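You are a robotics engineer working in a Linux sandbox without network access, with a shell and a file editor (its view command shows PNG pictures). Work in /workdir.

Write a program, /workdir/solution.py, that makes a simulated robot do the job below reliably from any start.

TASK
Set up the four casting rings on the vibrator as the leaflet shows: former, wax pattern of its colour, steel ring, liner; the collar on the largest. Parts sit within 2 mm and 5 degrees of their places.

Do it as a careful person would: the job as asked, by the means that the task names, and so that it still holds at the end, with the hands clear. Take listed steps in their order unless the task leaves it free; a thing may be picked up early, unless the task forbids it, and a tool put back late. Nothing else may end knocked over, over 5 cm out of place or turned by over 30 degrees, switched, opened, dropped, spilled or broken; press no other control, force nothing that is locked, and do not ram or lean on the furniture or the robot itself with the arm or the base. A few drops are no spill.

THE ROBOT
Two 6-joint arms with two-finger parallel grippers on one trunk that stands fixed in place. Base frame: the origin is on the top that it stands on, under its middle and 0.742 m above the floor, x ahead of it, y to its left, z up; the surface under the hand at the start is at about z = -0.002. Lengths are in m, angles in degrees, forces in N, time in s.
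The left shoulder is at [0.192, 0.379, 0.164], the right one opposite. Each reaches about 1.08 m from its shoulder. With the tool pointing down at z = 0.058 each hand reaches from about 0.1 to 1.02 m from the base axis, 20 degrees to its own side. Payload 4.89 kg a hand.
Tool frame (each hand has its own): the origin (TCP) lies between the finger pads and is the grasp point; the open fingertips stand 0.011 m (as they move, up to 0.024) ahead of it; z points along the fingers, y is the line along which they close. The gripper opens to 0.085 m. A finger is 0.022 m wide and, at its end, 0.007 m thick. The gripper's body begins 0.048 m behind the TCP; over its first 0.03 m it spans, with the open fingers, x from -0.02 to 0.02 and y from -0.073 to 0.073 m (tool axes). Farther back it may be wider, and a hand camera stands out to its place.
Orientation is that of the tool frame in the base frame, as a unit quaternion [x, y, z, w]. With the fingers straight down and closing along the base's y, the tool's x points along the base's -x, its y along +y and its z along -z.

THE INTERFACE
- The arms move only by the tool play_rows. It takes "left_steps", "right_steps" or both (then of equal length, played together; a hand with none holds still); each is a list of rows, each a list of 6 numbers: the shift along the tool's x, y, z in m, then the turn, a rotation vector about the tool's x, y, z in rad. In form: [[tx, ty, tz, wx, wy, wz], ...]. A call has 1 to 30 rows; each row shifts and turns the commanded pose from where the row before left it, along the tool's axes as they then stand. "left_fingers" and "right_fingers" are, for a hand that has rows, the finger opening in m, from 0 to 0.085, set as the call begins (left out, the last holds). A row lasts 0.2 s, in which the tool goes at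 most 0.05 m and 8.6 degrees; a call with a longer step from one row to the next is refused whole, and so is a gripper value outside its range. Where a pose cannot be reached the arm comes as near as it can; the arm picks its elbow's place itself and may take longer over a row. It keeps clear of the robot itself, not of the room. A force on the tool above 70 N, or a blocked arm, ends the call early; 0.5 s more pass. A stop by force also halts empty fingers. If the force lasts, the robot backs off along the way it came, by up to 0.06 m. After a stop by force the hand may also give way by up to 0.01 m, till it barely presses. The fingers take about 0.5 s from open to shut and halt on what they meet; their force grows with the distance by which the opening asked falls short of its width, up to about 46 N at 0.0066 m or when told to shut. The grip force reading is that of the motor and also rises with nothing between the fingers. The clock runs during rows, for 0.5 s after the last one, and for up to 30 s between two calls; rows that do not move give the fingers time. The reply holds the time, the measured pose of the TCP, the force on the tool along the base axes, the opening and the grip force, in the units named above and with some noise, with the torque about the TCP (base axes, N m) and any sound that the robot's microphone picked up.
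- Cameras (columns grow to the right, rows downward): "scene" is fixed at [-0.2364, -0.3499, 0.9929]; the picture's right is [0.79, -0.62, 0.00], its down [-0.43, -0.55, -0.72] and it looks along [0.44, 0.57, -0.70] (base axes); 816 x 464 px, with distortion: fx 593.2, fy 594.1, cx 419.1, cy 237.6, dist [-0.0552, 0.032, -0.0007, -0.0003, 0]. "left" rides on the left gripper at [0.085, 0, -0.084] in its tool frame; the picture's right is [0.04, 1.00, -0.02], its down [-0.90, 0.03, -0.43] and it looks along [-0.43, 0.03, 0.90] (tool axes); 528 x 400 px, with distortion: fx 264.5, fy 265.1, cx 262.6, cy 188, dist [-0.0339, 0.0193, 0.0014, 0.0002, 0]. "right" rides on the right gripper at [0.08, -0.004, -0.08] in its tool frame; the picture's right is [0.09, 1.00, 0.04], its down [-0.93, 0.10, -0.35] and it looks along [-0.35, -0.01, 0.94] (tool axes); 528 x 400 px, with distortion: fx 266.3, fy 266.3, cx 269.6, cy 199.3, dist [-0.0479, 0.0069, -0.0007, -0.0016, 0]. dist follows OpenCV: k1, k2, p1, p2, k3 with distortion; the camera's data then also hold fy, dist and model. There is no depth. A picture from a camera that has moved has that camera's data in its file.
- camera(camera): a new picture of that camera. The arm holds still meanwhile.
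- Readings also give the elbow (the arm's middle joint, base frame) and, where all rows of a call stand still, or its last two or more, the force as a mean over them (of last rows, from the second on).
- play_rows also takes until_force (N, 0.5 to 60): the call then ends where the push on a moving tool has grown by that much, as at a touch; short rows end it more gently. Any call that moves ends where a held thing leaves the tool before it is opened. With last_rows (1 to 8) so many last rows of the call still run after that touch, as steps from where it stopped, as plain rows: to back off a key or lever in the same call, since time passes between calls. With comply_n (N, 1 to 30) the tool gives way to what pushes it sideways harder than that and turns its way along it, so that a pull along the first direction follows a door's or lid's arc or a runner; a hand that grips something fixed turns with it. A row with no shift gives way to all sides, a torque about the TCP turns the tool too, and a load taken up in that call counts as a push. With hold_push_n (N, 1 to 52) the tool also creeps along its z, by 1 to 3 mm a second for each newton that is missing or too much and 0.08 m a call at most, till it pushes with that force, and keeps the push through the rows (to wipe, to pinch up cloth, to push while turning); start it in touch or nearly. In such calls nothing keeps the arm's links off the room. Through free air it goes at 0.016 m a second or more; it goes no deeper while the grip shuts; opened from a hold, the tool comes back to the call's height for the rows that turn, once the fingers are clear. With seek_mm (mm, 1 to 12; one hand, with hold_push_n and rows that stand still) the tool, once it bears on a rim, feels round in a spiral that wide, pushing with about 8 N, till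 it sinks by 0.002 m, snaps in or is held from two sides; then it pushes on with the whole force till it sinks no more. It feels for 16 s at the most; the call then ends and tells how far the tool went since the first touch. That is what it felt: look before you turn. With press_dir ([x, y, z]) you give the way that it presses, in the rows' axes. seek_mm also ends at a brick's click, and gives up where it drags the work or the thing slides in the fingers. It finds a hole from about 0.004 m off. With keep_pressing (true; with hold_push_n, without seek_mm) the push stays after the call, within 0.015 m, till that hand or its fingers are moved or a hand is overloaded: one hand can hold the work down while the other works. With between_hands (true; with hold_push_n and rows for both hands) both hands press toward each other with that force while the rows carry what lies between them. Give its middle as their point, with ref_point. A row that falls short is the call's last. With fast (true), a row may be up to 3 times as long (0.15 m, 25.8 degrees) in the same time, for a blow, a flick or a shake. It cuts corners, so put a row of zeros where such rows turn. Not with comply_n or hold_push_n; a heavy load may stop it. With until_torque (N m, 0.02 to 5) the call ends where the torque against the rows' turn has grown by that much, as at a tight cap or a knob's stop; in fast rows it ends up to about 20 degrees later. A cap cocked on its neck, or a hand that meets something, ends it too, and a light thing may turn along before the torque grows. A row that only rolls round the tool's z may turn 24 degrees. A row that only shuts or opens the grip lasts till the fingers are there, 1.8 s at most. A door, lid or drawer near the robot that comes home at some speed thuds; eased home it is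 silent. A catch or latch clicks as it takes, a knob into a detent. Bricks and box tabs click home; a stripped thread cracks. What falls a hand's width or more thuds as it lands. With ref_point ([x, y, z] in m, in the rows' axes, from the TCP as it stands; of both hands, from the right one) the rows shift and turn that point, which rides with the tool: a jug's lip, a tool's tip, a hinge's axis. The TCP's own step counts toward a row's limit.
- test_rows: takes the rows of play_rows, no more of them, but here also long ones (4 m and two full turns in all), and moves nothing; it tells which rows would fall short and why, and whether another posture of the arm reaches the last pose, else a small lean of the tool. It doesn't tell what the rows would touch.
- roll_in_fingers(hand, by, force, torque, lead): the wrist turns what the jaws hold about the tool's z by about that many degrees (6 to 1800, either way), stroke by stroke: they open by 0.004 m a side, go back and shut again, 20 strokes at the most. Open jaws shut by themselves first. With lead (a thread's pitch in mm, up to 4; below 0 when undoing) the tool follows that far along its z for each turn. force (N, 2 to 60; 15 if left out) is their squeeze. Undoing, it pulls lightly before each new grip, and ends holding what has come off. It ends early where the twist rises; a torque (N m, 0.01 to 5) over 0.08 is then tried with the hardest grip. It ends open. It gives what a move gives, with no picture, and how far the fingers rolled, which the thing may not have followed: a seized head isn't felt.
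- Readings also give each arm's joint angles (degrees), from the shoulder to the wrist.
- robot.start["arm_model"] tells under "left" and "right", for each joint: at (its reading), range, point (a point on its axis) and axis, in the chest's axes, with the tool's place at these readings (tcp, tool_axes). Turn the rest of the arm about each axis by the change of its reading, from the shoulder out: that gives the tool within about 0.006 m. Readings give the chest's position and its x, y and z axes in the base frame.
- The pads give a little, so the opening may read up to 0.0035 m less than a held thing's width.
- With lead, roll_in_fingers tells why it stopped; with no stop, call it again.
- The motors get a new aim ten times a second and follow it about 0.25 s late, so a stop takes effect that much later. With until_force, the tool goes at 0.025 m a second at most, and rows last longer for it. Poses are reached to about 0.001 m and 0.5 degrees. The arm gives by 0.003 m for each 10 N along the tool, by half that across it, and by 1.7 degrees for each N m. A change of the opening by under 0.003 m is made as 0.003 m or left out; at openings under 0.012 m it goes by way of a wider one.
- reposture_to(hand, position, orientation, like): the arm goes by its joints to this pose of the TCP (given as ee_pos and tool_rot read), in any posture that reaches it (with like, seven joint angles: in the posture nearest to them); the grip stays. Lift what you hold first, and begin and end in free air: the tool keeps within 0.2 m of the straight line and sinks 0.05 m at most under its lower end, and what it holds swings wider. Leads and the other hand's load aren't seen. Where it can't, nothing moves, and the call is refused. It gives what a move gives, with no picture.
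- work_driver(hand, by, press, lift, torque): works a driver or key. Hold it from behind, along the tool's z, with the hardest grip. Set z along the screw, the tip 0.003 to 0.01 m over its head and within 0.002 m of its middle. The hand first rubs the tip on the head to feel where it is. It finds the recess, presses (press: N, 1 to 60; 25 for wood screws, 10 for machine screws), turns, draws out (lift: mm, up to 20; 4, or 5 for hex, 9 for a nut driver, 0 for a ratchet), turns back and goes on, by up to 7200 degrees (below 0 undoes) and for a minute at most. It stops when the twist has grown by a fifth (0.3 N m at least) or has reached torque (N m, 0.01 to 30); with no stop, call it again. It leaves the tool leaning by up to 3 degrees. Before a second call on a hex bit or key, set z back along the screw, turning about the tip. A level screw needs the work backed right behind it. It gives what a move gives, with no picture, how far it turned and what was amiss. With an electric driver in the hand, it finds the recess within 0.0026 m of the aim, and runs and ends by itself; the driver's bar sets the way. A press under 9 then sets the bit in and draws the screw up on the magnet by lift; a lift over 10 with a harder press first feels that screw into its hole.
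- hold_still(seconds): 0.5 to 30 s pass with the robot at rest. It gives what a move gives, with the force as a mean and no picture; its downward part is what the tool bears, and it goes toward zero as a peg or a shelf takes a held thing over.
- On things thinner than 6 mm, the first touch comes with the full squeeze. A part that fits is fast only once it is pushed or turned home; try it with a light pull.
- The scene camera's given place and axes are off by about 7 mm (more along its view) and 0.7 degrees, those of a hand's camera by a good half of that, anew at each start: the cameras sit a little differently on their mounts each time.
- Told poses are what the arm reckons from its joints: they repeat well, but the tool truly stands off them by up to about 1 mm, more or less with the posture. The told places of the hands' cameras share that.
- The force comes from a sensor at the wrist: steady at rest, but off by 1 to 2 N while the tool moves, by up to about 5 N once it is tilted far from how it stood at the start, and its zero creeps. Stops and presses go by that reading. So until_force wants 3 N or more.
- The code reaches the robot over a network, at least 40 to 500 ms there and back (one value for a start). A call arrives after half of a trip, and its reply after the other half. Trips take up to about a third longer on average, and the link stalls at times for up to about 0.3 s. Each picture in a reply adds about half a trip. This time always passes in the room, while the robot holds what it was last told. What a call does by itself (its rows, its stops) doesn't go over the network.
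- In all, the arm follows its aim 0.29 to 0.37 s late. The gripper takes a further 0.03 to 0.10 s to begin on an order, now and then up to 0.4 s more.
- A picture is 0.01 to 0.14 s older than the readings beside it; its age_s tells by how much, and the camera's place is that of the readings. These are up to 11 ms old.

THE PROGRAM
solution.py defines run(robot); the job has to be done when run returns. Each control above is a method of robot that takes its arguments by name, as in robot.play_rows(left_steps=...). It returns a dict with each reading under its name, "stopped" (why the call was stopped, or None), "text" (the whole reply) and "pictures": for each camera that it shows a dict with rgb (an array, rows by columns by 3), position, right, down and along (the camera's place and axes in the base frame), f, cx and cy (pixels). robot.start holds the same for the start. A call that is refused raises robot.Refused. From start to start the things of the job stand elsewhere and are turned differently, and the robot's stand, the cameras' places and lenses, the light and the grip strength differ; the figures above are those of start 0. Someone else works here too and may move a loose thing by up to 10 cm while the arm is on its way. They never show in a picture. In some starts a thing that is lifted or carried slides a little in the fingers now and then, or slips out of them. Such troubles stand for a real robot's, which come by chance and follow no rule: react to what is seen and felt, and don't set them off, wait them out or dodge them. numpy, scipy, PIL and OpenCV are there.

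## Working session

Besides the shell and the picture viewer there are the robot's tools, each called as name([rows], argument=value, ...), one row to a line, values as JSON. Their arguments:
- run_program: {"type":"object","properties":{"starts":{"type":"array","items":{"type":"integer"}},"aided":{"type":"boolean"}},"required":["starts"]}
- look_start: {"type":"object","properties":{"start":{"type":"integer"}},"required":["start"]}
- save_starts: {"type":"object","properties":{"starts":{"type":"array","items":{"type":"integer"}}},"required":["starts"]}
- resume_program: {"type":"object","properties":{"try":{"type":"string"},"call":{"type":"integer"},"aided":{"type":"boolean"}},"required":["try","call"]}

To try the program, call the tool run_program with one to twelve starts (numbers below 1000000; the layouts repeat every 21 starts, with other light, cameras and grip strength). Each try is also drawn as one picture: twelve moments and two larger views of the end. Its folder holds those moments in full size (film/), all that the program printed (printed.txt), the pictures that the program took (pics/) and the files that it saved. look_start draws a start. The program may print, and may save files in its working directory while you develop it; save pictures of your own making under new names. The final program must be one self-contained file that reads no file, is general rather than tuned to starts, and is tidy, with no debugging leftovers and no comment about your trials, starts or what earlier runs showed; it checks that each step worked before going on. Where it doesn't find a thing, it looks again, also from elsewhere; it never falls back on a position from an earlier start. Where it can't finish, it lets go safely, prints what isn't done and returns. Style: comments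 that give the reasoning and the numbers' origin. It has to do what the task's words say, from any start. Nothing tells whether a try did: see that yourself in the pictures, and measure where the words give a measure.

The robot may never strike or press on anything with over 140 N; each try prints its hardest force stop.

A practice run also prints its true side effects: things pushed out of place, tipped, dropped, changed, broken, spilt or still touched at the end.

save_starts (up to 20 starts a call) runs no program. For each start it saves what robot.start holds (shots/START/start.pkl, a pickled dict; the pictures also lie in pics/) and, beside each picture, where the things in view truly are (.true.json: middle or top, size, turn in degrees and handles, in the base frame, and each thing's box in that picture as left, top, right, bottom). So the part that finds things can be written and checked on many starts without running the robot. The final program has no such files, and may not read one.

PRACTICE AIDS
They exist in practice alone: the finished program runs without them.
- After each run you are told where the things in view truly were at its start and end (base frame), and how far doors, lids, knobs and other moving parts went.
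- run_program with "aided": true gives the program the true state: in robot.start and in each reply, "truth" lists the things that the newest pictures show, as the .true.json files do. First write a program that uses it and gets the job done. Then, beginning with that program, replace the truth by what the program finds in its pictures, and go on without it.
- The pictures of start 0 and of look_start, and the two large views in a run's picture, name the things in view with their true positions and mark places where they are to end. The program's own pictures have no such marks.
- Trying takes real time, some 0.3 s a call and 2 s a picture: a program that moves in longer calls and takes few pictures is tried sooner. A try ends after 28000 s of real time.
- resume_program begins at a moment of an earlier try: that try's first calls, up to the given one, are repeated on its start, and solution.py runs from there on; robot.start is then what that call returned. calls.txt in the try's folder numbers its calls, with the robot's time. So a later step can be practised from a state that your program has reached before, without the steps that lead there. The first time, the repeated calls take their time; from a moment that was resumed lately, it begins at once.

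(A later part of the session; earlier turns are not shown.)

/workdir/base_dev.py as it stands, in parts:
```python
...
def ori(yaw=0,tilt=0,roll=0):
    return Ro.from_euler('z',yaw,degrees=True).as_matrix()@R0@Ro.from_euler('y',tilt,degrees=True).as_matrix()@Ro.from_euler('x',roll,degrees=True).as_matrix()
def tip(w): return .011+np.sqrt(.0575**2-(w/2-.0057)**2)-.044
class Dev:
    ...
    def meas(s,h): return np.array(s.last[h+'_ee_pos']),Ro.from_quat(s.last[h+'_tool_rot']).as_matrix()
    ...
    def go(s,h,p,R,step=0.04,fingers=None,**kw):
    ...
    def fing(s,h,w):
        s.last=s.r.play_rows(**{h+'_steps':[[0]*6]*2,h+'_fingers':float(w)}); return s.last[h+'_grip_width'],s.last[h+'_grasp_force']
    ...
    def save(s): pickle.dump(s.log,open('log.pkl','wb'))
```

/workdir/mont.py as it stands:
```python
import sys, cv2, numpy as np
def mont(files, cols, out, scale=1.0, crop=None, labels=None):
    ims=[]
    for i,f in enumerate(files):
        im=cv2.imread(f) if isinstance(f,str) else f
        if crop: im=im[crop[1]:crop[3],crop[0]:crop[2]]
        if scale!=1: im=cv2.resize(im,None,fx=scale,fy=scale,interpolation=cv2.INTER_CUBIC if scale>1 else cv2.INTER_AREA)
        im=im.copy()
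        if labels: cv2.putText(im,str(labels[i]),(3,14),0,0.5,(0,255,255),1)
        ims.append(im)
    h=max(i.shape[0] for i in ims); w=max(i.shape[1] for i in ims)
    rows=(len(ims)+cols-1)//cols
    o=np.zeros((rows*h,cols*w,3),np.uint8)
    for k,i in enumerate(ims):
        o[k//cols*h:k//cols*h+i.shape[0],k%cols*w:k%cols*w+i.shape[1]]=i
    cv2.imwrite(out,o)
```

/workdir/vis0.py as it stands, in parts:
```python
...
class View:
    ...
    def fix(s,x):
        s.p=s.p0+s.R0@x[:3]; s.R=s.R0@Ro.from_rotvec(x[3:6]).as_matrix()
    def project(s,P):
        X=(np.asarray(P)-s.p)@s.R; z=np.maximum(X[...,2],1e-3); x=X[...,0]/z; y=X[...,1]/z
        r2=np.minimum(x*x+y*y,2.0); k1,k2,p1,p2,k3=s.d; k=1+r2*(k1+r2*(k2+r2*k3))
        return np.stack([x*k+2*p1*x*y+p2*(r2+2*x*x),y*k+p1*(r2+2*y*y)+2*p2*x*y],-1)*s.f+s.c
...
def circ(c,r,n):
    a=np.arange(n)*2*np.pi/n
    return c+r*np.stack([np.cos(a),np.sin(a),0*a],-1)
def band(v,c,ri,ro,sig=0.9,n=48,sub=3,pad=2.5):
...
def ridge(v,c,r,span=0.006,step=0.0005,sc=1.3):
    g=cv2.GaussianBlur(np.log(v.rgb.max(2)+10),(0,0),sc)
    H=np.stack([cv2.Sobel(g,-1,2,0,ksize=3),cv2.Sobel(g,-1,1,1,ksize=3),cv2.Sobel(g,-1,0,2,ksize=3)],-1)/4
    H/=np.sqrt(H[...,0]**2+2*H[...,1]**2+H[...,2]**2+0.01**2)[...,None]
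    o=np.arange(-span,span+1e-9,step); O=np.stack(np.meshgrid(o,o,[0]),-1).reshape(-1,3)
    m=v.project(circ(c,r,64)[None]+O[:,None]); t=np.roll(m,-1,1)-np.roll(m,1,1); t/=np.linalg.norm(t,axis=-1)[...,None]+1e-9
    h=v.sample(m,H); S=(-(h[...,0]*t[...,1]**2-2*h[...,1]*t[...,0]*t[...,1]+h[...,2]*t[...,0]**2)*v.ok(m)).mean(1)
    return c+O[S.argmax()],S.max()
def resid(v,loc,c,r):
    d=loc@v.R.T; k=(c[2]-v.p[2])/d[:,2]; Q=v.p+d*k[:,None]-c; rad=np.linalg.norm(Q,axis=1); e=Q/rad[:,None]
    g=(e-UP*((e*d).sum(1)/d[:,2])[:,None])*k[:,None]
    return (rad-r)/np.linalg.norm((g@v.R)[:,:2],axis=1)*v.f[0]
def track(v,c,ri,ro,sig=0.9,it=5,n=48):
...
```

View /workdir/tmp/a.png

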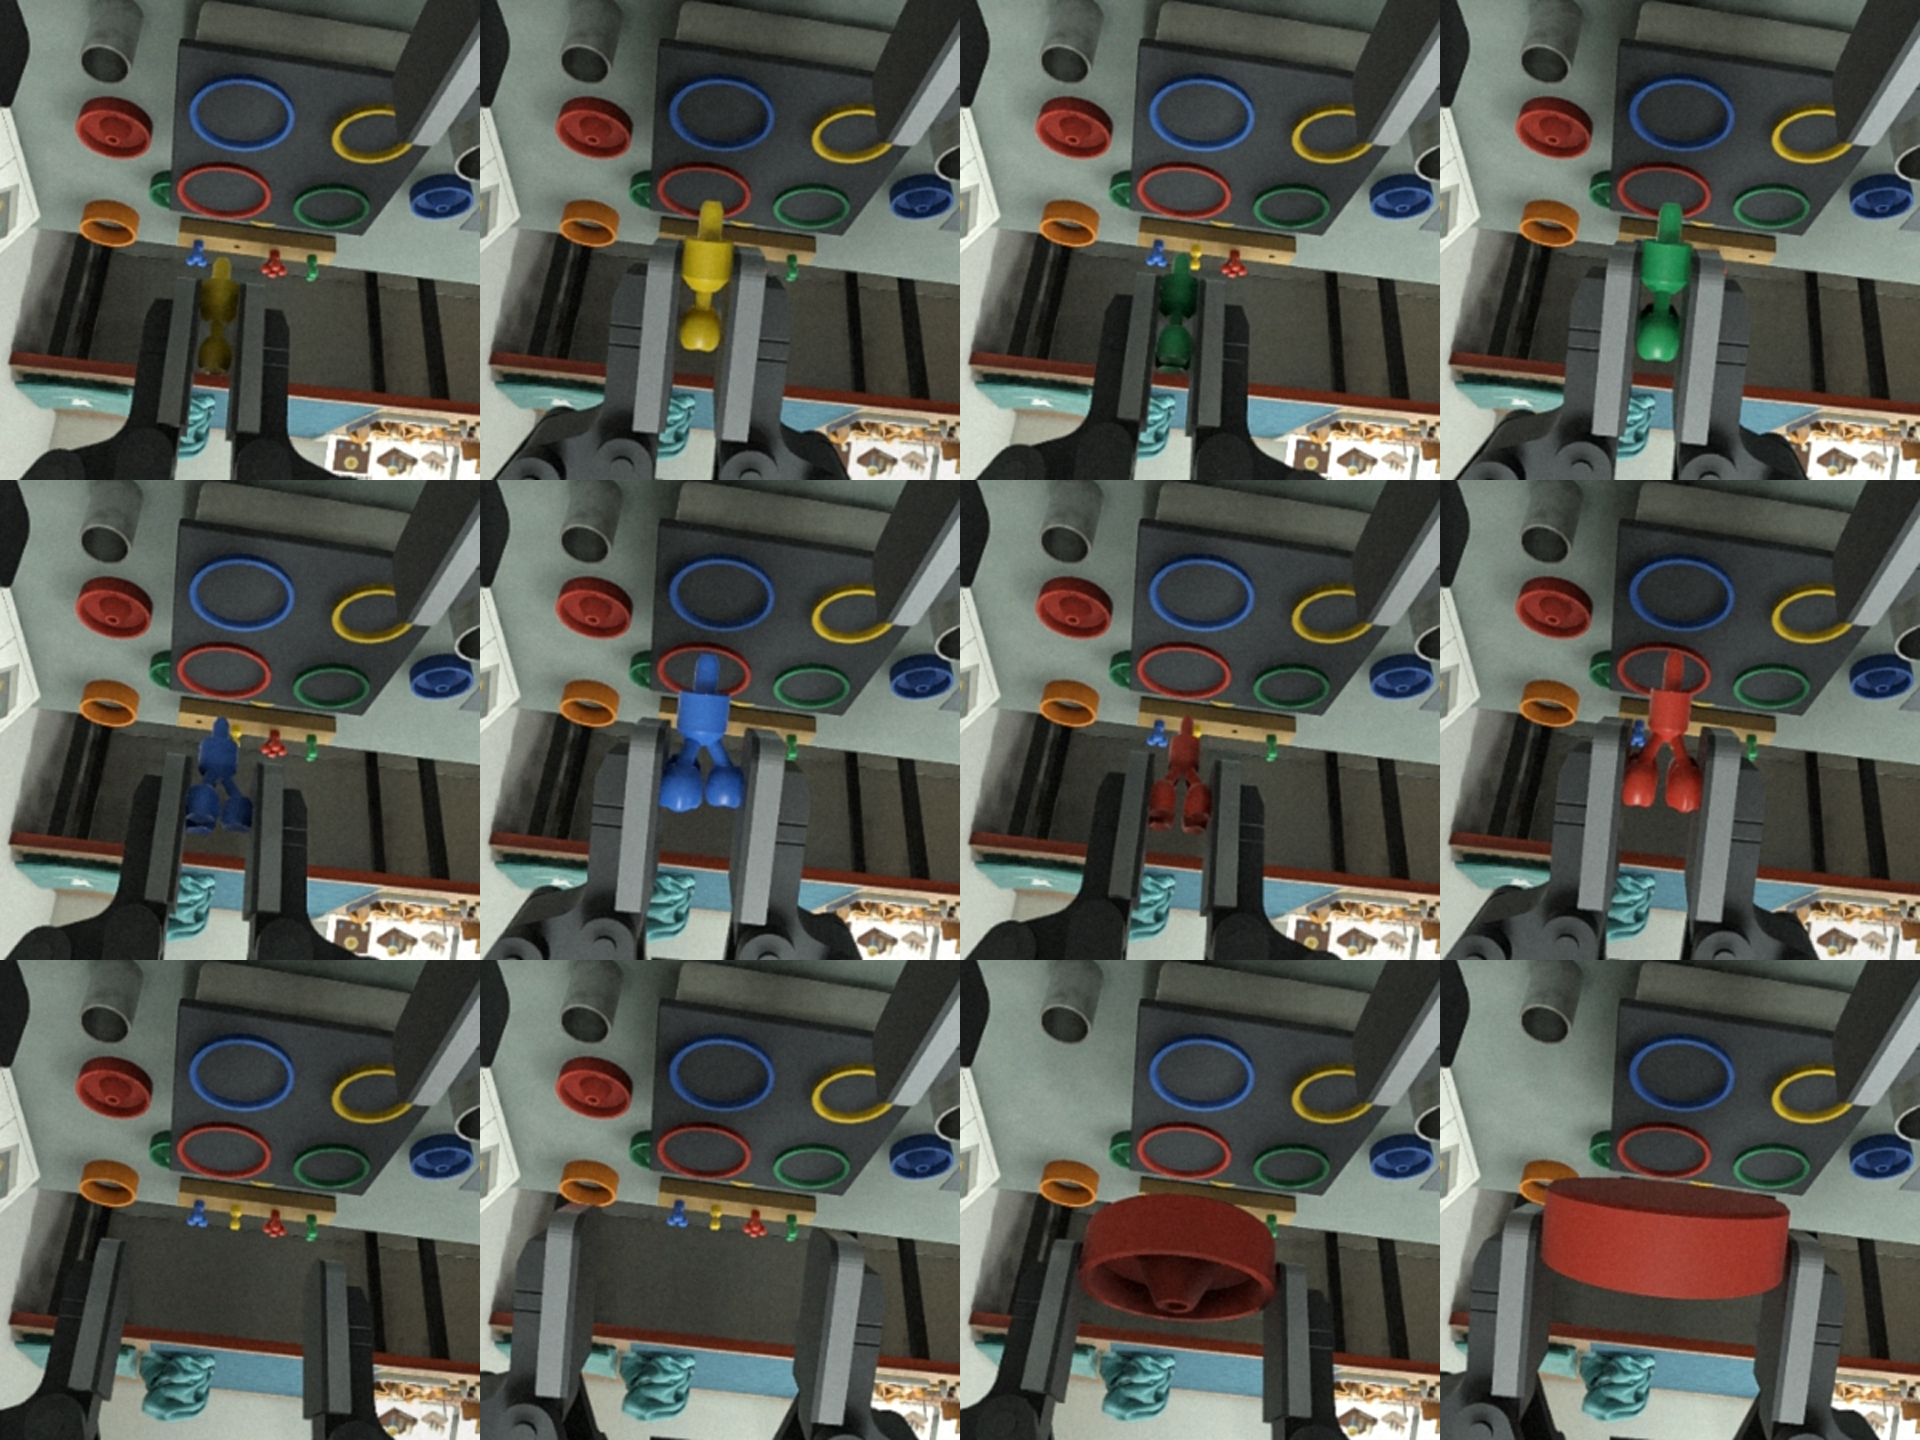

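```bash
cd /workdir
python3 - <<'E'
import pickle,cv2
from mont import *
L=pickle.load(open('runs/007_start7/log.pkl','rb'))
ims=[]
for n in ('orange overflow collar','red rubber former'):
    ims+=[o['pictures'][h]['rgb'][150:400,110:410,::-1] for tag,h,o,last in L if h=='left' and tag==n][1:5]
    print([[(t['size'],t['centre']) for t in o['truth'] if t['name']==n] for tag,h,o,last in L if h=='left' and tag==n][1:5])
for n in ('yellow','green','blue','red'):
    ims+=[o['pictures'][h]['rgb'][150:400,110:410,::-1] for tag,h,o,last in L if h=='left' and tag==n+' wax pattern'][3:4]
mont(ims,4,'tmp/a.png',1.5)
E
```

```text
[[([0.057, 0.057, 0.022], [0.505, 0.557, 0.01])], [([0.057, 0.057, 0.022], [0.504, 0.557, 0.01])], [([0.057, 0.057, 0.022], [0.505, 0.557, 0.01])], [([0.057, 0.057, 0.022], [0.505, 0.557, 0.009])]]
[[([0.058, 0.058, 0.019], [0.482, 0.408, 0.009])], [([0.058, 0.058, 0.019], [0.481, 0.407, 0.009])], [([0.058, 0.058, 0.019], [0.481, 0.408, 0.037])], [([0.058, 0.058, 0.019], [0.481, 0.408, 0.017])]]
```

View /workdir/tmp/a.png

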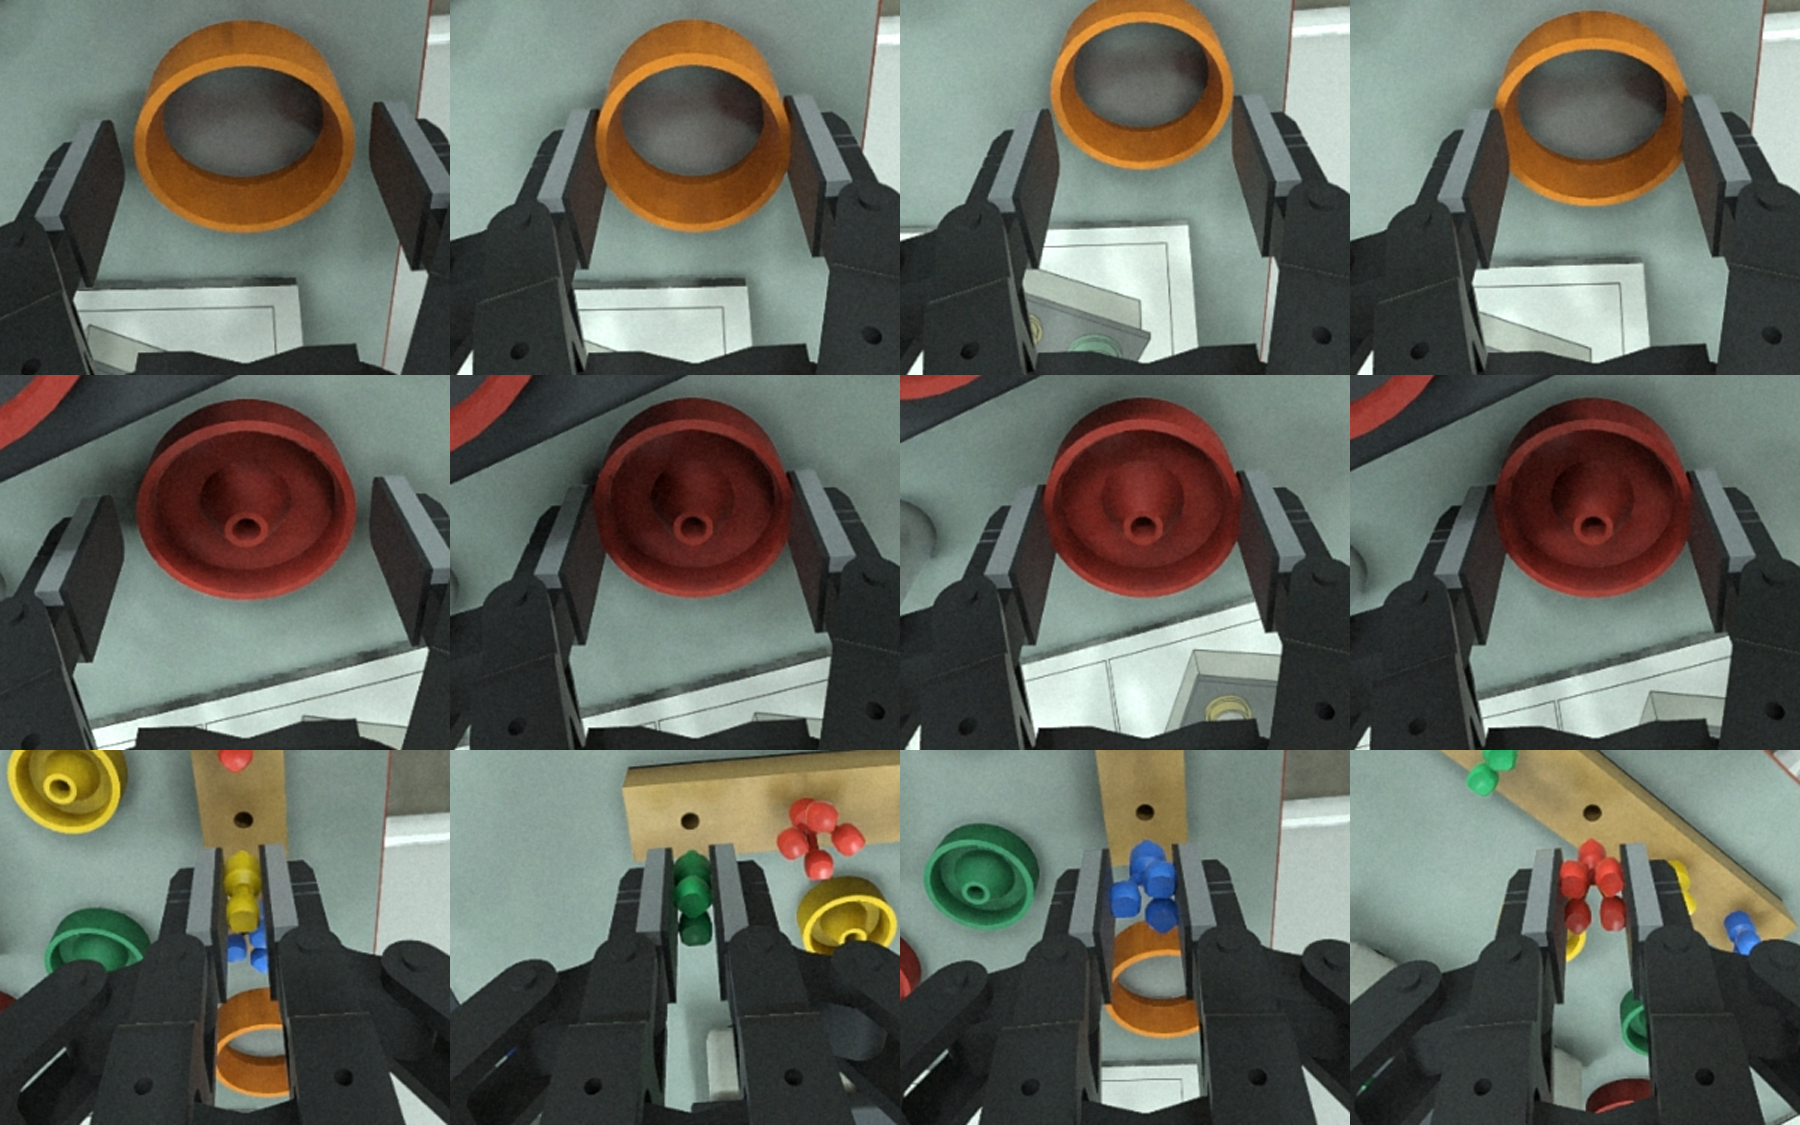

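```bash
cd /workdir; cat base_dev.py > solution.py; cat >> solution.py <<'E'
def run(robot):
    d=Dev(robot)
    T={t['name']:t for t in robot.start['truth']}
    s={.053:.985,.057:1.049,.050:.924}[T['large casting ring']['size'][2]]
    def pic(h,tag):
        d.last=robot.hold_still(seconds=0.5)
        o=d.pic(h,tag); print([(t['centre'],t['tilt']) for t in o['truth'] if t['name']==tag]); return o
    p=d.meas('right')[0]; d.go('right',[p[0],p[1],0.36],ori()); d.go('right',[0.40,-0.2,0.36],ori(0))
    p=d.meas('left')[0]; d.go('left',[p[0],p[1],0.33],ori()); d.go('left',[0.46,0.62,0.33],ori()); d.go('left',[0.46,0.62,0.15],ori())
    T.update({t['name']:t for t in d.pic('left')['truth']})
    d.go('left',[0.36,0.62,0.15],ori()); T.update({t['name']:t for t in d.pic('left')['truth']})
    for n,yaw,w,depth in (('yellow wax pattern',0,.011,.022),('green wax pattern',-90,.011,.022) if s<.95 else ('green wax pattern',0,.019,.015),('blue wax pattern',0,.019,.015),('red wax pattern',-45,.021,.015) if s<1 else ('red wax pattern',0,.0265,.015),('orange overflow collar',0,.006,.012),('large ring liner',0,.0458,.012),('small ring liner',0,.033,.012),('large casting ring',0,.05,.015)):
        w*=s; yaw+=T['red wax pattern']['yaw']+90
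        c=np.array(T[n]['centre']); z=T[n]['foot_top_z'][1]-depth*s+tip(w)
        if 'collar' in n: c+=ori(yaw)[:,1]*-.0258*s
        d.go('left',[c[0],c[1],0.14],ori(yaw),fingers=w+.012)
        d.go('left',[c[0],c[1],z+.03],ori(yaw)); pic('left',n)
        d.go('left',[c[0],c[1],z+.002],ori(yaw),step=.01)
        d.go('left',[c[0],c[1],z],None)
        pic('left',n)
        if 'wax' in n: plan=[(x,3) for x in (.6,.9,1.2,1.5,1.8,2.1,2.4)]
        elif 'collar' in n: plan=[(x,1) for x in (-1,0,1,2,3,5)]
        else: plan=[(x,1) for x in (.5,1,1.5,2,3,4)]
        for dd,rep in plan:
            a=max(0,w-dd/1000); d.fing('left',w+.008); out=[]
            for i in range(rep):
                d.fing('left',a+.0031); g,f=d.fing('left',a); out.append(f'{g*1000:.1f}/{f}')
            print('GRIP',n[:14].ljust(14),round(w*1000,1),dd,' '.join(out))
        pic('left',n)
        d.go('left',[c[0],c[1],z+.03],ori(yaw),step=.005); o=pic('left',n); print('GRIP up',d.last['left_grip_width'],d.last['left_grasp_force'],[(t['centre'][2],t['tilt']) for t in o['truth'] if t['name']==n])
        o=d.go('left',[c[0],c[1],z],ori(yaw),step=.002,until_force=4)
        d.fing('left',w+.012); pic('left',n)
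        d.go('left',[c[0],c[1],.14],ori(yaw))
    d.save()
E
```

```text
(no output)
```

run_program(starts=[7,8,13], aided=true)

```text
start 7: the program ran to its end; ended at 557 s after 420 calls; force stops 0; side effects: wj pattern large broken; wj pattern small broken; wj pattern mini broken; wj collar was dropped, not set down; picture: runs/008_start7/film.png
truly, at the start (base frame, m): red rubber former middle [0.482, 0.408, 0.009], turned -93.0 degrees; red wax pattern middle [0.333, 0.565, 0.027], turned -94.0 degrees; large casting ring middle [0.477, 0.219, 0.026], turned -104.0 degrees; large ring liner middle [0.306, 0.161, 0.025], turned -114.0 degrees; blue wax pattern middle [0.412, 0.559, 0.027], turned -94.0 degrees; medium casting ring middle [0.223, 0.35, 0.025], turned -87.0 degrees; medium ring liner middle [0.36, 0.227, 0.023], turned -77.0 degrees; green rubber former middle [0.437, 0.488, 0.009], turned -108.0 degrees; green wax pattern middle [0.294, 0.568, 0.027], turned -94.0 degrees; small casting ring middle [0.238, 0.251, 0.023], turned -98.0 degrees; small ring liner middle [0.463, 0.156, 0.022], turned -107.0 degrees; yellow rubber former middle [0.352, 0.503, 0.009], turned -112.0 degrees; yellow wax pattern middle [0.373, 0.563, 0.027], turned -94.0 degrees; mini casting ring middle [0.468, 0.307, 0.022], turned -88.0 degrees; mini ring liner middle [0.235, 0.151, 0.02], turned -78.0 degrees; orange overflow collar middle [0.505, 0.557, 0.01], turned 171.0 degrees
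truly, at the end (base frame, m): red rubber former middle [0.482, 0.408, 0.009], turned -93.0 degrees; large casting ring middle [0.477, 0.219, 0.026], turned -105.0 degrees; large ring liner middle [0.305, 0.161, 0.025], turned -114.0 degrees; blue rubber former middle [0.205, 0.455, 0.009], turned -114.0 degrees; medium casting ring middle [0.223, 0.35, 0.025], turned -87.0 degrees; medium ring liner middle [0.36, 0.227, 0.023], turned -77.0 degrees; green rubber former middle [0.437, 0.488, 0.009], turned -108.0 degrees; small casting ring middle [0.238, 0.251, 0.023], turned -98.0 degrees; small ring liner middle [0.463, 0.156, 0.022], turned -107.0 degrees; yellow rubber former middle [0.352, 0.503, 0.009], turned -112.0 degrees; mini casting ring middle [0.468, 0.307, 0.022], turned -88.0 degrees; mini ring liner middle [0.235, 0.151, 0.02], turned -78.0 degrees; orange overflow collar middle [0.512, 0.559, 0.01], turned -137.0 degrees; casting ring leaflet middle [0.656, 0.339, 0.137], turned -96.0 degrees; gold crown middle [0.382, 0.079, 0.004], turned -94.0 degrees; plaster vibrator middle [0.35, 0.364, 0.031], turned -94.0 degrees

start 8: the program ran to its end; ended at 575 s after 420 calls; force stops 0; side effects: wj pattern mini broken; picture: runs/008_start8/film.png
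truly, at the start (base frame, m): red rubber former middle [0.408, 0.465, 0.004], turned -97.0 degrees; red wax pattern middle [0.33, 0.539, 0.023], turned -97.0 degrees; large casting ring middle [0.449, 0.194, 0.023], turned -97.0 degrees; large ring liner middle [0.275, 0.208, 0.021], turned -96.0 degrees; blue wax pattern middle [0.414, 0.528, 0.023], turned -97.0 degrees; medium casting ring middle [0.2, 0.294, 0.021], turned -82.0 degrees; medium ring liner middle [0.34, 0.131, 0.019], turned -120.0 degrees; green rubber former middle [0.483, 0.407, 0.004], turned -85.0 degrees; small casting ring middle [0.179, 0.227, 0.019], turned -105.0 degrees; small ring liner middle [0.459, 0.127, 0.018], turned -96.0 degrees; yellow rubber former middle [0.338, 0.464, 0.004], turned -102.0 degrees; yellow wax pattern middle [0.372, 0.534, 0.023], turned -97.0 degrees; mini casting ring middle [0.357, 0.195, 0.018], turned -123.0 degrees; mini ring liner middle [0.161, 0.14, 0.016], turned -128.0 degrees; orange overflow collar middle [0.492, 0.517, 0.006], turned 172.0 degrees; gold crown middle [0.356, 0.051, -0.002], turned -97.0 degrees
truly, at the end (base frame, m): red rubber former middle [0.408, 0.465, 0.004], turned -97.0 degrees; red wax pattern middle [0.331, 0.539, 0.023], turned -96.0 degrees; large casting ring middle [0.447, 0.194, 0.023], turned -97.0 degrees; large ring liner middle [0.275, 0.208, 0.021], turned -96.0 degrees; blue rubber former middle [0.202, 0.495, 0.004], turned -82.0 degrees; blue wax pattern middle [0.414, 0.529, 0.023], turned -97.0 degrees; medium casting ring middle [0.2, 0.294, 0.021], turned -82.0 degrees; medium ring liner middle [0.34, 0.131, 0.019], turned -120.0 degrees; green rubber former middle [0.483, 0.407, 0.004],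 turned -85.0 degrees; green wax pattern middle [0.288, 0.544, 0.023], turned -96.0 degrees; small casting ring middle [0.179, 0.227, 0.019], turned -105.0 degrees; small ring liner middle [0.459, 0.127, 0.018], turned -95.0 degrees; yellow rubber former middle [0.338, 0.464, 0.004], turned -102.0 degrees; yellow wax pattern middle [0.373, 0.535, 0.023], turned -96.0 degrees; mini casting ring middle [0.357, 0.195, 0.018], turned -123.0 degrees; mini ring liner middle [0.161, 0.14, 0.016], turned -128.0 degrees

start 13: the program ran to its end; ended at 506 s after 420 calls; force stops 0; side effects: wj pattern mini broken; picture: runs/008_start13/film.png
truly, at the start (base frame, m): red rubber former middle [0.497, 0.352, 0.004], turned -89.0 degrees; red wax pattern middle [0.365, 0.556, 0.021], turned -97.0 degrees; large casting ring middle [0.499, 0.264, 0.02], turned -97.0 degrees; large ring liner middle [0.248, 0.24, 0.019], turned -111.0 degrees; blue rubber former middle [0.262, 0.511, 0.004], turned -83.0 degrees; blue wax pattern middle [0.438, 0.546, 0.021], turned -97.0 degrees; medium casting ring middle [0.232, 0.354, 0.019], turned -84.0 degrees; medium ring liner middle [0.393, 0.163, 0.017], turned -103.0 degrees; green rubber former middle [0.493, 0.467, 0.004], turned -81.0 degrees; green wax pattern middle [0.328, 0.56, 0.021], turned -97.0 degrees; small casting ring middle [0.311, 0.222, 0.017], turned -116.0 degrees; small ring liner middle [0.512, 0.113, 0.016], turned -83.0 degrees; yellow rubber former middle [0.367, 0.497, 0.004], turned -120.0 degrees; yellow wax pattern middle [0.401, 0.552, 0.021], turned -97.0 degrees; mini casting ring middle [0.405, 0.213, 0.016], turned -97.0 degrees; orange overflow collar middle [0.546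, 0.533, 0.005], turned 172.0 degrees
truly, at the end (base frame, m): red rubber former middle [0.497, 0.352, 0.004], turned -89.0 degrees; red wax pattern middle [0.365, 0.555, 0.021], turned -97.0 degrees; large casting ring middle [0.499, 0.264, 0.02], turned -97.0 degrees; large ring liner middle [0.248, 0.24, 0.019], turned -111.0 degrees; blue rubber former middle [0.262, 0.511, 0.004], turned -83.0 degrees; blue wax pattern middle [0.438, 0.546, 0.021], turned -97.0 degrees; medium casting ring middle [0.232, 0.354, 0.019], turned -84.0 degrees; medium ring liner middle [0.393, 0.163, 0.017], turned -103.0 degrees; green rubber former middle [0.493, 0.467, 0.004], turned -81.0 degrees; green wax pattern middle [0.328, 0.56, 0.021], turned -96.0 degrees; small casting ring middle [0.311, 0.222, 0.017], turned -116.0 degrees; small ring liner middle [0.511, 0.113, 0.016], turned -84.0 degrees; yellow rubber former middle [0.367, 0.497, 0.004], turned -120.0 degrees; yellow wax pattern middle [0.401, 0.551, 0.021], turned -97.0 degrees; mini casting ring middle [0.405, 0.213, 0.016], turned -97.0 degrees; orange overflow collar middle [0.545, 0.532, 0.005], turned 173.0 degrees
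```

```bash
cd /workdir; for s in 7 8 13; do echo "== $s"; grep GRIP runs/008_start$s/out.txt | awk '{ if ($2=="up") print " | "$0; else { k=substr($0,6,19); if (k!=p) printf "%s: ", k; p=k; printf "[%s]", substr($0,25) } }'; done; python3 - <<'E'
import pickle,cv2
from mont import *
L=pickle.load(open('runs/008_start7/log.pkl','rb'))
ims=[]
for n in ('orange overflow collar','large ring liner'):
    ims+=[o['pictures'][h]['rgb'][150:400,110:410,::-1] for tag,h,o,last in L if h=='left' and tag==n][1:5]
mont(ims,4,'tmp/a.png',1.2)
E
```

```text
== 7
yellow wax pat 10.8: [ 0.6 11.2/1.6 10.8/6.3 10.8/2.6][ 0.9 10.8/6.4 10.8/2.7 10.8/6.6][ 1.2 9.5/0.0 9.2/0.9 10.1/0.1][ 1.5 9.2/2.9 9.2/0.0 9.2/1.6][ 1.8 9.2/4.1 10.1/0.2 10.1/0.0][ 2.1 9.2/5.6 9.2/0.1 9.2/1.8][ 2.4 9.2/5.7 9.2/7.2 9.2/0.1] | GRIP up 0.0092 0.1 [(0.056, 0)]
green wax patt 18.7: [ 0.6 18.4/0.1 18.4/0.2 18.4/0.1][ 0.9 18.4/2.8 18.4/1.6 18.4/0.8][ 1.2 18.4/4.0 18.4/2.8 18.4/4.7][ 1.5 18.4/2.3 18.4/4.7 18.4/2.4][ 1.8 17.3/0.1 17.3/0.0 17.3/0.1][ 2.1 16.0/0.2 16.0/0.1 16.0/0.0][ 2.4 16.0/0.0 16.0/0.0 16.0/0.1] | GRIP up 0.016 0.1 [(0.054, 0)]
blue wax patte 18.7: [ 0.6 18.4/0.0 18.4/0.7 18.4/0.3][ 0.9 18.4/3.8 18.4/1.8 18.4/0.5][ 1.2 18.4/4.7 18.4/1.9 18.4/4.6][ 1.5 18.4/5.9 18.4/2.7 18.4/5.7][ 1.8 18.4/6.7 18.4/7.4 18.4/7.0][ 2.1 18.4/6.8 18.4/7.7 18.4/7.0][ 2.4 18.4/9.5 18.4/7.8 18.4/9.9] | GRIP up 0.0184 10.2 [(0.057, 0)]
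red wax patter 20.7: [ 0.6 20.9/1.0 20.9/0.4 20.9/3.8][ 0.9 20.9/1.4 20.3/5.3 20.9/2.4][ 1.2 20.3/5.0 20.3/6.3 20.3/7.1][ 1.5 20.3/7.0 20.3/7.3 20.3/7.4][ 1.8 20.3/6.9 20.3/6.9 20.3/7.2][ 2.1 18.7/3.3 18.7/0.9 19.3/0.6][ 2.4 18.7/4.0 18.7/1.7 19.3/1.5] | GRIP up 0.0193 1.1 [(0.057, 0)]
orange overflo 5.9 : [-1 6.8/5.0][0 7.2/4.0][1 6.8/63.4][2 7.2/60.7][3 6.8/61.8][5 6.8/68.5] | GRIP up 0.0068 68.9 [(0.039, 1)]
large ring lin 45.1: [ 0.5 45.2/1.1][ 1 45.2/5.5][ 1.5 45.2/17.7][ 2 45.2/19.0][ 3 45.2/23.4][ 4 45.2/31.8] | GRIP up 0.0452 30.9 [(0.053, 1)]
small ring lin 32.5: [ 0.5 32.0/0.1][ 1 32.0/0.1][ 1.5 32.0/4.9][ 2 32.0/19.4][ 3 32.0/15.7][ 4 32.0/25.2] | GRIP up 0.032 25.1 [(0.052, 0)]
large casting  49.2: [ 0.5 49.1/0.0][ 1 48.4/1.4][ 1.5 48.4/0.8][ 2 48.4/6.4][ 3 48.4/13.9][ 4 48.4/26.5] | GRIP up 0.0484 26.6 [(0.056, 0)]
== 8
yellow wax pat 11.5: [ 0.6 11.6/1.7 11.6/4.0 11.6/1.8][ 0.9 11.6/3.9 11.6/4.1 11.6/4.8][ 1.2 11.6/5.2 11.6/5.2 11.6/4.9][ 1.5 11.6/5.4 11.6/5.4 11.6/4.9][ 1.8 10.0/0.0 9.6/0.1 9.6/0.0][ 2.1 9.2/0.3 9.2/1.9 10.0/0.0][ 2.4 9.2/2.6 9.2/1.2 9.2/2.8] | GRIP up 0.0092 3.2 [(0.054, 0)]
green wax patt 19.9: [ 0.6 19.6/2.0 19.6/1.2 19.6/0.6][ 0.9 19.6/2.8 19.6/0.5 19.6/0.6][ 1.2 19.6/3.0 19.6/0.9 19.6/3.4][ 1.5 19.6/4.6 19.6/4.5 19.6/5.1][ 1.8 19.6/5.3 19.6/5.4 19.6/5.0][ 2.1 19.6/5.0 19.6/5.4 19.6/5.2][ 2.4 19.2/5.2 19.2/5.4 19.2/4.7] | GRIP up 0.0192 4.8 [(0.053, 0)]
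blue wax patte 19.9: [ 0.6 19.6/0.0 19.6/0.0 19.6/0.0][ 0.9 19.6/2.6 19.6/1.4 19.6/0.0][ 1.2 19.6/2.9 19.6/4.6 19.6/1.5][ 1.5 19.6/3.3 19.6/4.2 19.6/5.0][ 1.8 19.6/5.3 19.6/4.8 19.6/5.2][ 2.1 19.6/4.9 19.6/5.1 19.6/5.0][ 2.4 19.6/8.8 19.6/5.4 19.6/6.1] | GRIP up 0.0196 6.0 [(0.053, 0)]
red wax patter 27.8: [ 0.6 27.2/0.8 27.2/0.8 27.2/0.1][ 0.9 27.2/0.2 27.2/0.5 27.2/0.1][ 1.2 27.2/2.7 27.2/0.6 27.2/0.7][ 1.5 27.2/3.4 27.2/1.4 27.2/3.1][ 1.8 27.2/4.1 27.2/5.0 27.2/2.0][ 2.1 27.2/3.9 27.2/4.7 27.2/4.5][ 2.4 27.2/4.9 27.2/5.2 27.2/4.6] | GRIP up 0.0272 5.0 [(0.053, 0)]
orange overflo 6.3 : [-1 7.6/0.1][0 7.2/1.0][1 7.2/7.6][2 7.2/9.2][3 7.2/45.0][5 7.2/12.7] | GRIP up 0.0072 12.5 [(0.037, 1)]
large ring lin 48.0: [ 0.5 48.0/1.8][ 1 48.0/5.0][ 1.5 48.0/17.4][ 2 48.0/17.2][ 3 48.0/18.2][ 4 48.0/21.6] | GRIP up 0.048 21.5 [(0.052, 1)]
small ring lin 34.6: [ 0.5 34.8/1.7][ 1 34.8/4.5][ 1.5 34.8/17.9][ 2 34.8/18.1][ 3 34.8/17.3][ 4 34.8/21.3] | GRIP up 0.0348 21.4 [(0.047, 0)]
large casting  52.4: [ 0.5 52.4/3.2][ 1 52.4/4.6][ 1.5 52.4/18.8][ 2 52.4/19.0][ 3 52.4/18.9][ 4 52.4/23.1] | GRIP up 0.0524 22.3 [(0.053, 0)]
== 13
yellow wax pat 10.2: [ 0.6 10.3/3.1 10.3/1.5 10.3/0.8][ 0.9 10.3/1.4 10.3/0.9 9.9/7.5][ 1.2 10.3/5.7 7.9/25.5 9.2/0.1][ 1.5 7.9/0.0 7.9/0.0 8.4/0.1][ 1.8 8.8/0.3 7.9/0.8 7.9/1.6][ 2.1 7.9/1.3 7.9/1.8 8.8/0.1][ 2.4 7.9/2.3 8.4/0.1 7.9/3.2] | GRIP up 0.0079 3.0 [(0.05, 1)]
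green wax patt 10.2: [ 0.6 10.3/4.3 10.3/3.2 10.3/1.8][ 0.9 10.3/7.4 10.3/5.1 10.3/3.0][ 1.2 10.3/1.2 10.3/9.6 10.3/5.8][ 1.5 10.3/82.3 10.3/6.2 10.3/11.6][ 1.8 10.3/12.2 10.3/7.8 10.3/42.1][ 2.1 10.3/12.6 10.3/10.1 10.3/11.4][ 2.4 10.3/46.4 10.3/13.5 10.3/44.5] | GRIP up 0.0103 44.2 [(0.049, 0)]
blue wax patte 17.6: [ 0.6 17.2/1.9 17.2/1.2 17.2/0.5][ 0.9 17.2/0.5 17.2/0.6 17.2/3.7][ 1.2 17.2/1.5 17.2/4.8 17.2/1.8][ 1.5 17.2/5.2 17.2/6.9 17.2/3.3][ 1.8 17.2/6.1 17.2/6.7 17.2/7.8][ 2.1 17.2/8.2 17.2/8.8 17.2/7.8][ 2.4 17.2/7.8 17.2/8.7 17.2/8.0] | GRIP up 0.0172 8.1 [(0.051, 0)]
red wax patter 19.4: [ 0.6 19.1/3.9 19.1/1.6 19.1/1.1][ 0.9 19.1/4.2 19.1/2.0 19.1/5.2][ 1.2 19.1/6.9 19.1/3.3 19.1/6.3][ 1.5 19.1/7.2 19.1/7.2 19.1/7.9][ 1.8 19.1/8.2 19.1/7.8 19.1/8.4][ 2.1 19.1/7.6 19.1/8.1 19.1/7.9][ 2.4 19.1/8.6 19.1/8.7 19.1/8.2] | GRIP up 0.0191 8.1 [(0.051, 0)]
orange overflo 5.5 : [-1 6.8/2.1][0 6.8/8.8][1 6.8/68.4][2 6.4/74.6][3 6.4/75.0][5 6.4/16.8] | GRIP up 0.0064 16.4 [(0.035, 0)]
large ring lin 42.3: [ 0.5 42.0/0.1][ 1 42.0/5.4][ 1.5 42.0/7.0][ 2 42.0/20.2][ 3 42.0/17.8][ 4 42.0/19.7] | GRIP up 0.042 20.4 [(0.049, 1)]
small ring lin 30.5: [ 0.5 29.9/0.3][ 1 29.9/5.8][ 1.5 29.9/7.2][ 2 29.9/21.1][ 3 29.9/16.9][ 4 29.9/20.2] | GRIP up 0.0299 20.9 [(0.046, 1)]
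large casting  46.2: [ 0.5 46.4/0.0][ 1 46.4/5.0][ 1.5 46.0/22.1][ 2 46.0/22.1][ 3 46.0/17.1][ 4 46.0/28.2] | GRIP up 0.046 27.9 [(0.05, 1)]
```

View /workdir/tmp/a.png

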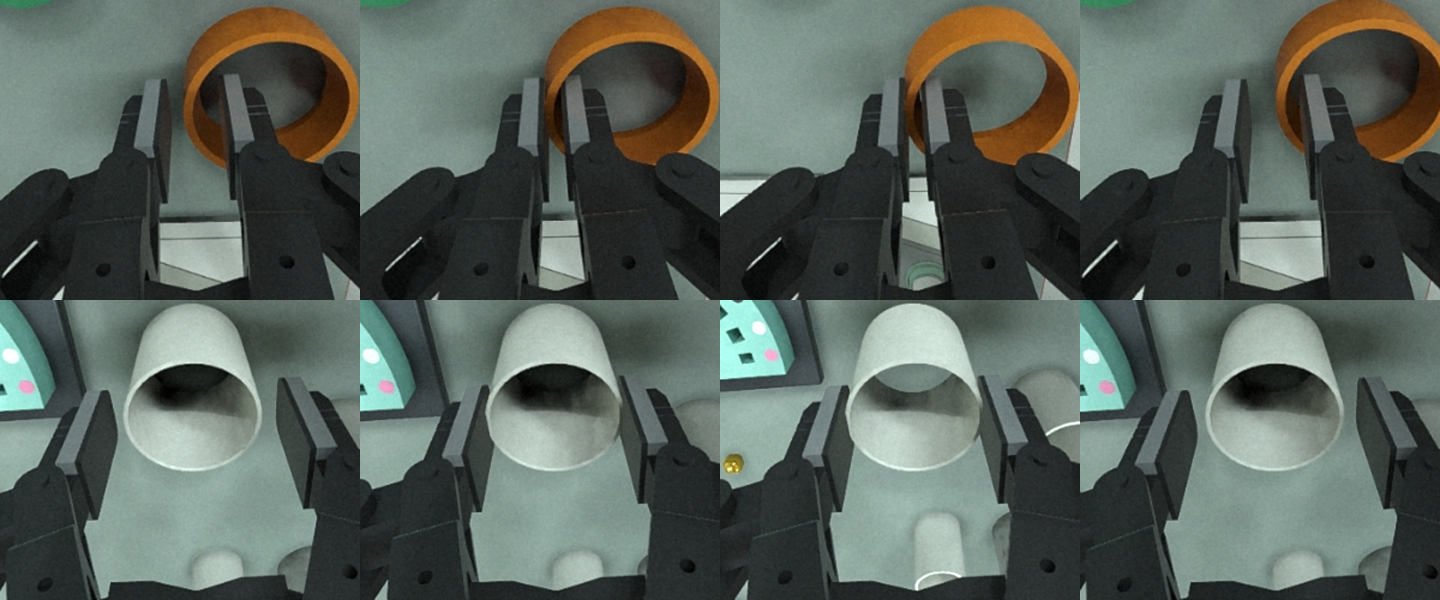

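```bash
cd /workdir
grep -A8 "GRIP orange overflo 5.9 5" runs/008_start7/out.txt | cut -c1-170; for s in 7 8 13; do grep "stopped" runs/008_start$s/out.txt | grep -o "err \[[^]]*\]" | tr '\n' ' '; echo; done
cat > meas2.py <<'E'
from vis0 import *
np.set_printoptions(precision=2,suppress=True,linewidth=200)
from mont import *
ims=[]
for s,sc in ((8,1.049),(7,.985)):
    L=pickle.load(open(f'runs/005_start{s}/log.pkl','rb')); T,_=pickle.load(open(f'runs/005_start{s}/tests.pkl','rb')); x,C0,zt,sig=pickle.load(open(f'tmp/ba{s}.pkl','rb'))
    V=[View(o['pictures'][h]) for tag,h,o,last in L]
    for v in V: v.fix(x[:6]/1000)
    t=T['plaster vibrator']; Rz=Ro.from_euler('z',t['yaw']+90,degrees=True).as_matrix(); c0=np.r_[t['centre'][:2],zt]
    for n,ox,oy,Ro_ in (('red',1,1,25),('blue',1,-1,21.8),('green',-1,1,18.6),('yellow',-1,-1,15.4)):
        c=c0+Rz@[ox*.04*sc,oy*.04*sc,.063*sc]; 
        best=max(((ridge(V[2],c,r,.012,.001),r) for r in (Ro_+np.arange(5,9,.5))*sc/1000),key=lambda a:a[0][1]); c=best[0][0]; r=best[1]; w=.003
        for rnd in range(3):
            obs=[(v,)+t_ for v in V[:14] for t_ in [track(v,c,r-w/2,r+w/2,sig,it=3)] if t_ and t_[4]<.4]
            o=least_squares(lambda p:np.concatenate([resid(ob[0],ob[2],c+p[:3]/1000,r+p[3]/1000) for ob in obs]),np.zeros(4),loss='soft_l1',f_scale=.2); c=c+o.x[:3]/1000; r+=o.x[3]/1000
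            w=min(np.arange(.001,.005,.0001),key=lambda w:np.mean([np.log(band(ob[0],ob[1],r-w/2,r+w/2,sig)[2]).mean() for ob in obs]))
        print(s,n,len(obs),Rz.T@(c-c0)/sc*1000,f'rmid-Ro {r/sc*1000-Ro_:.2f} w {w/sc*1000:.2f} rms {o.fun.std():.2f}')
        if s==7 and n in('red','blue'):
            for k in (7,10):
                v=V[k]; u=v.project(c).astype(int); x0,y0=max(u[0]-70,0),max(u[1]-70,0); im=cv2.resize(v.rgb[y0:y0+140,x0:x0+140,::-1],None,fx=3.2,fy=3.2,interpolation=cv2.INTER_CUBIC).clip(0,255).astype(np.uint8)
                for rr in (r-w/2,r+w/2):
                    for q in v.project(circ(c,rr,24)): cv2.circle(im,tuple(np.int32(np.round((q-[x0,y0]+.5)*3.2-.5))),1,(255,255,255),-1)
                ims.append(im)
L=pickle.load(open('runs/007_start7/log.pkl','rb'))
ims+=[cv2.resize(o['pictures'][h]['rgb'][110:240,190:320,::-1],None,fx=3.45,fy=3.45,interpolation=cv2.INTER_CUBIC) for tag,h,o,last in L if h=='right' and 'wax' in tag][1::2]
mont(ims,4,'tmp/a.png')
E
python3 meas2.py
```

```text
GRIP orange overflo 5.9 5 6.8/68.5
[([0.505, 0.557, 0.011], 0)]
left t 404.2 to [0.5032 0.5316 0.0636] err [-0.03 -0.05 -0.91]  [-1.6, 1.2, -0.5] 0.0068 68.6
[([0.504, 0.556, 0.039], 1)]
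GRIP up 0.0068 68.9 [(0.039, 1)]
left t 409.8 to [0.5032 0.5316 0.0336] err [-0.33 -0.05  1.09] stopped in row 15 (left hand): the force on the tool changed [-1.5, 1.5, 0.5] 0.0068 68.7
[([0.502, 0.561, 0.011], 1)]
left t 414.4 to [0.5032 0.5316 0.14  ] err [-0.73 -0.35  0.4 ]  [-1.9, 1.0, -0.4] 0.018 0.2
left t 417.5 to [0.306 0.161 0.14 ] err [-0.5  0.6 -0.4]  [-1.0, 1.4, 0.0] 0.0569 0.0
err [-0.33 -0.05  1.09] err [0.1  0.2  0.45] 

err [ 0.2  -0.6  -0.27] err [0.5  0.5  0.83] err [-0.1 -0.5  0.4] err [-0.3   0.2   0.01] 
8 red 12 [41.09 42.14 63.12] rmid-Ro 7.64 w 0.95 rms 0.32
8 blue 9 [ 40.6  -42.11  63.12] rmid-Ro 7.39 w 3.24 rms 0.21
8 green 7 [-40.22  41.62  63.35] rmid-Ro 7.39 w 3.34 rms 0.21
8 yellow 4 [-39.51 -42.46  63.28] rmid-Ro 8.31 w 0.95 rms 0.28
7 red 9 [40.49 42.43 62.89] rmid-Ro 7.33 w 3.05 rms 0.26
7 blue 11 [ 41.06 -41.74  62.72] rmid-Ro 7.33 w 3.15 rms 0.24
7 green 5 [-39.8   41.94  62.67] rmid-Ro 7.35 w 3.05 rms 0.23
7 yellow 6 [-39.14 -42.3   62.57] rmid-Ro 7.27 w 3.25 rms 0.22/workdir/meas2.py:16: RuntimeWarning: Mean of empty slice.
  w=min(np.arange(.001,.005,.0001),key=lambda w:np.mean([np.log(band(ob[0],ob[1],r-w/2,r+w/2,sig)[2]).mean() for ob in obs]))
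numpy/_core/_methods.py:144: RuntimeWarning: invalid value encountered in scalar divide
  ret = ret.dtype.type(ret / rcount)
```

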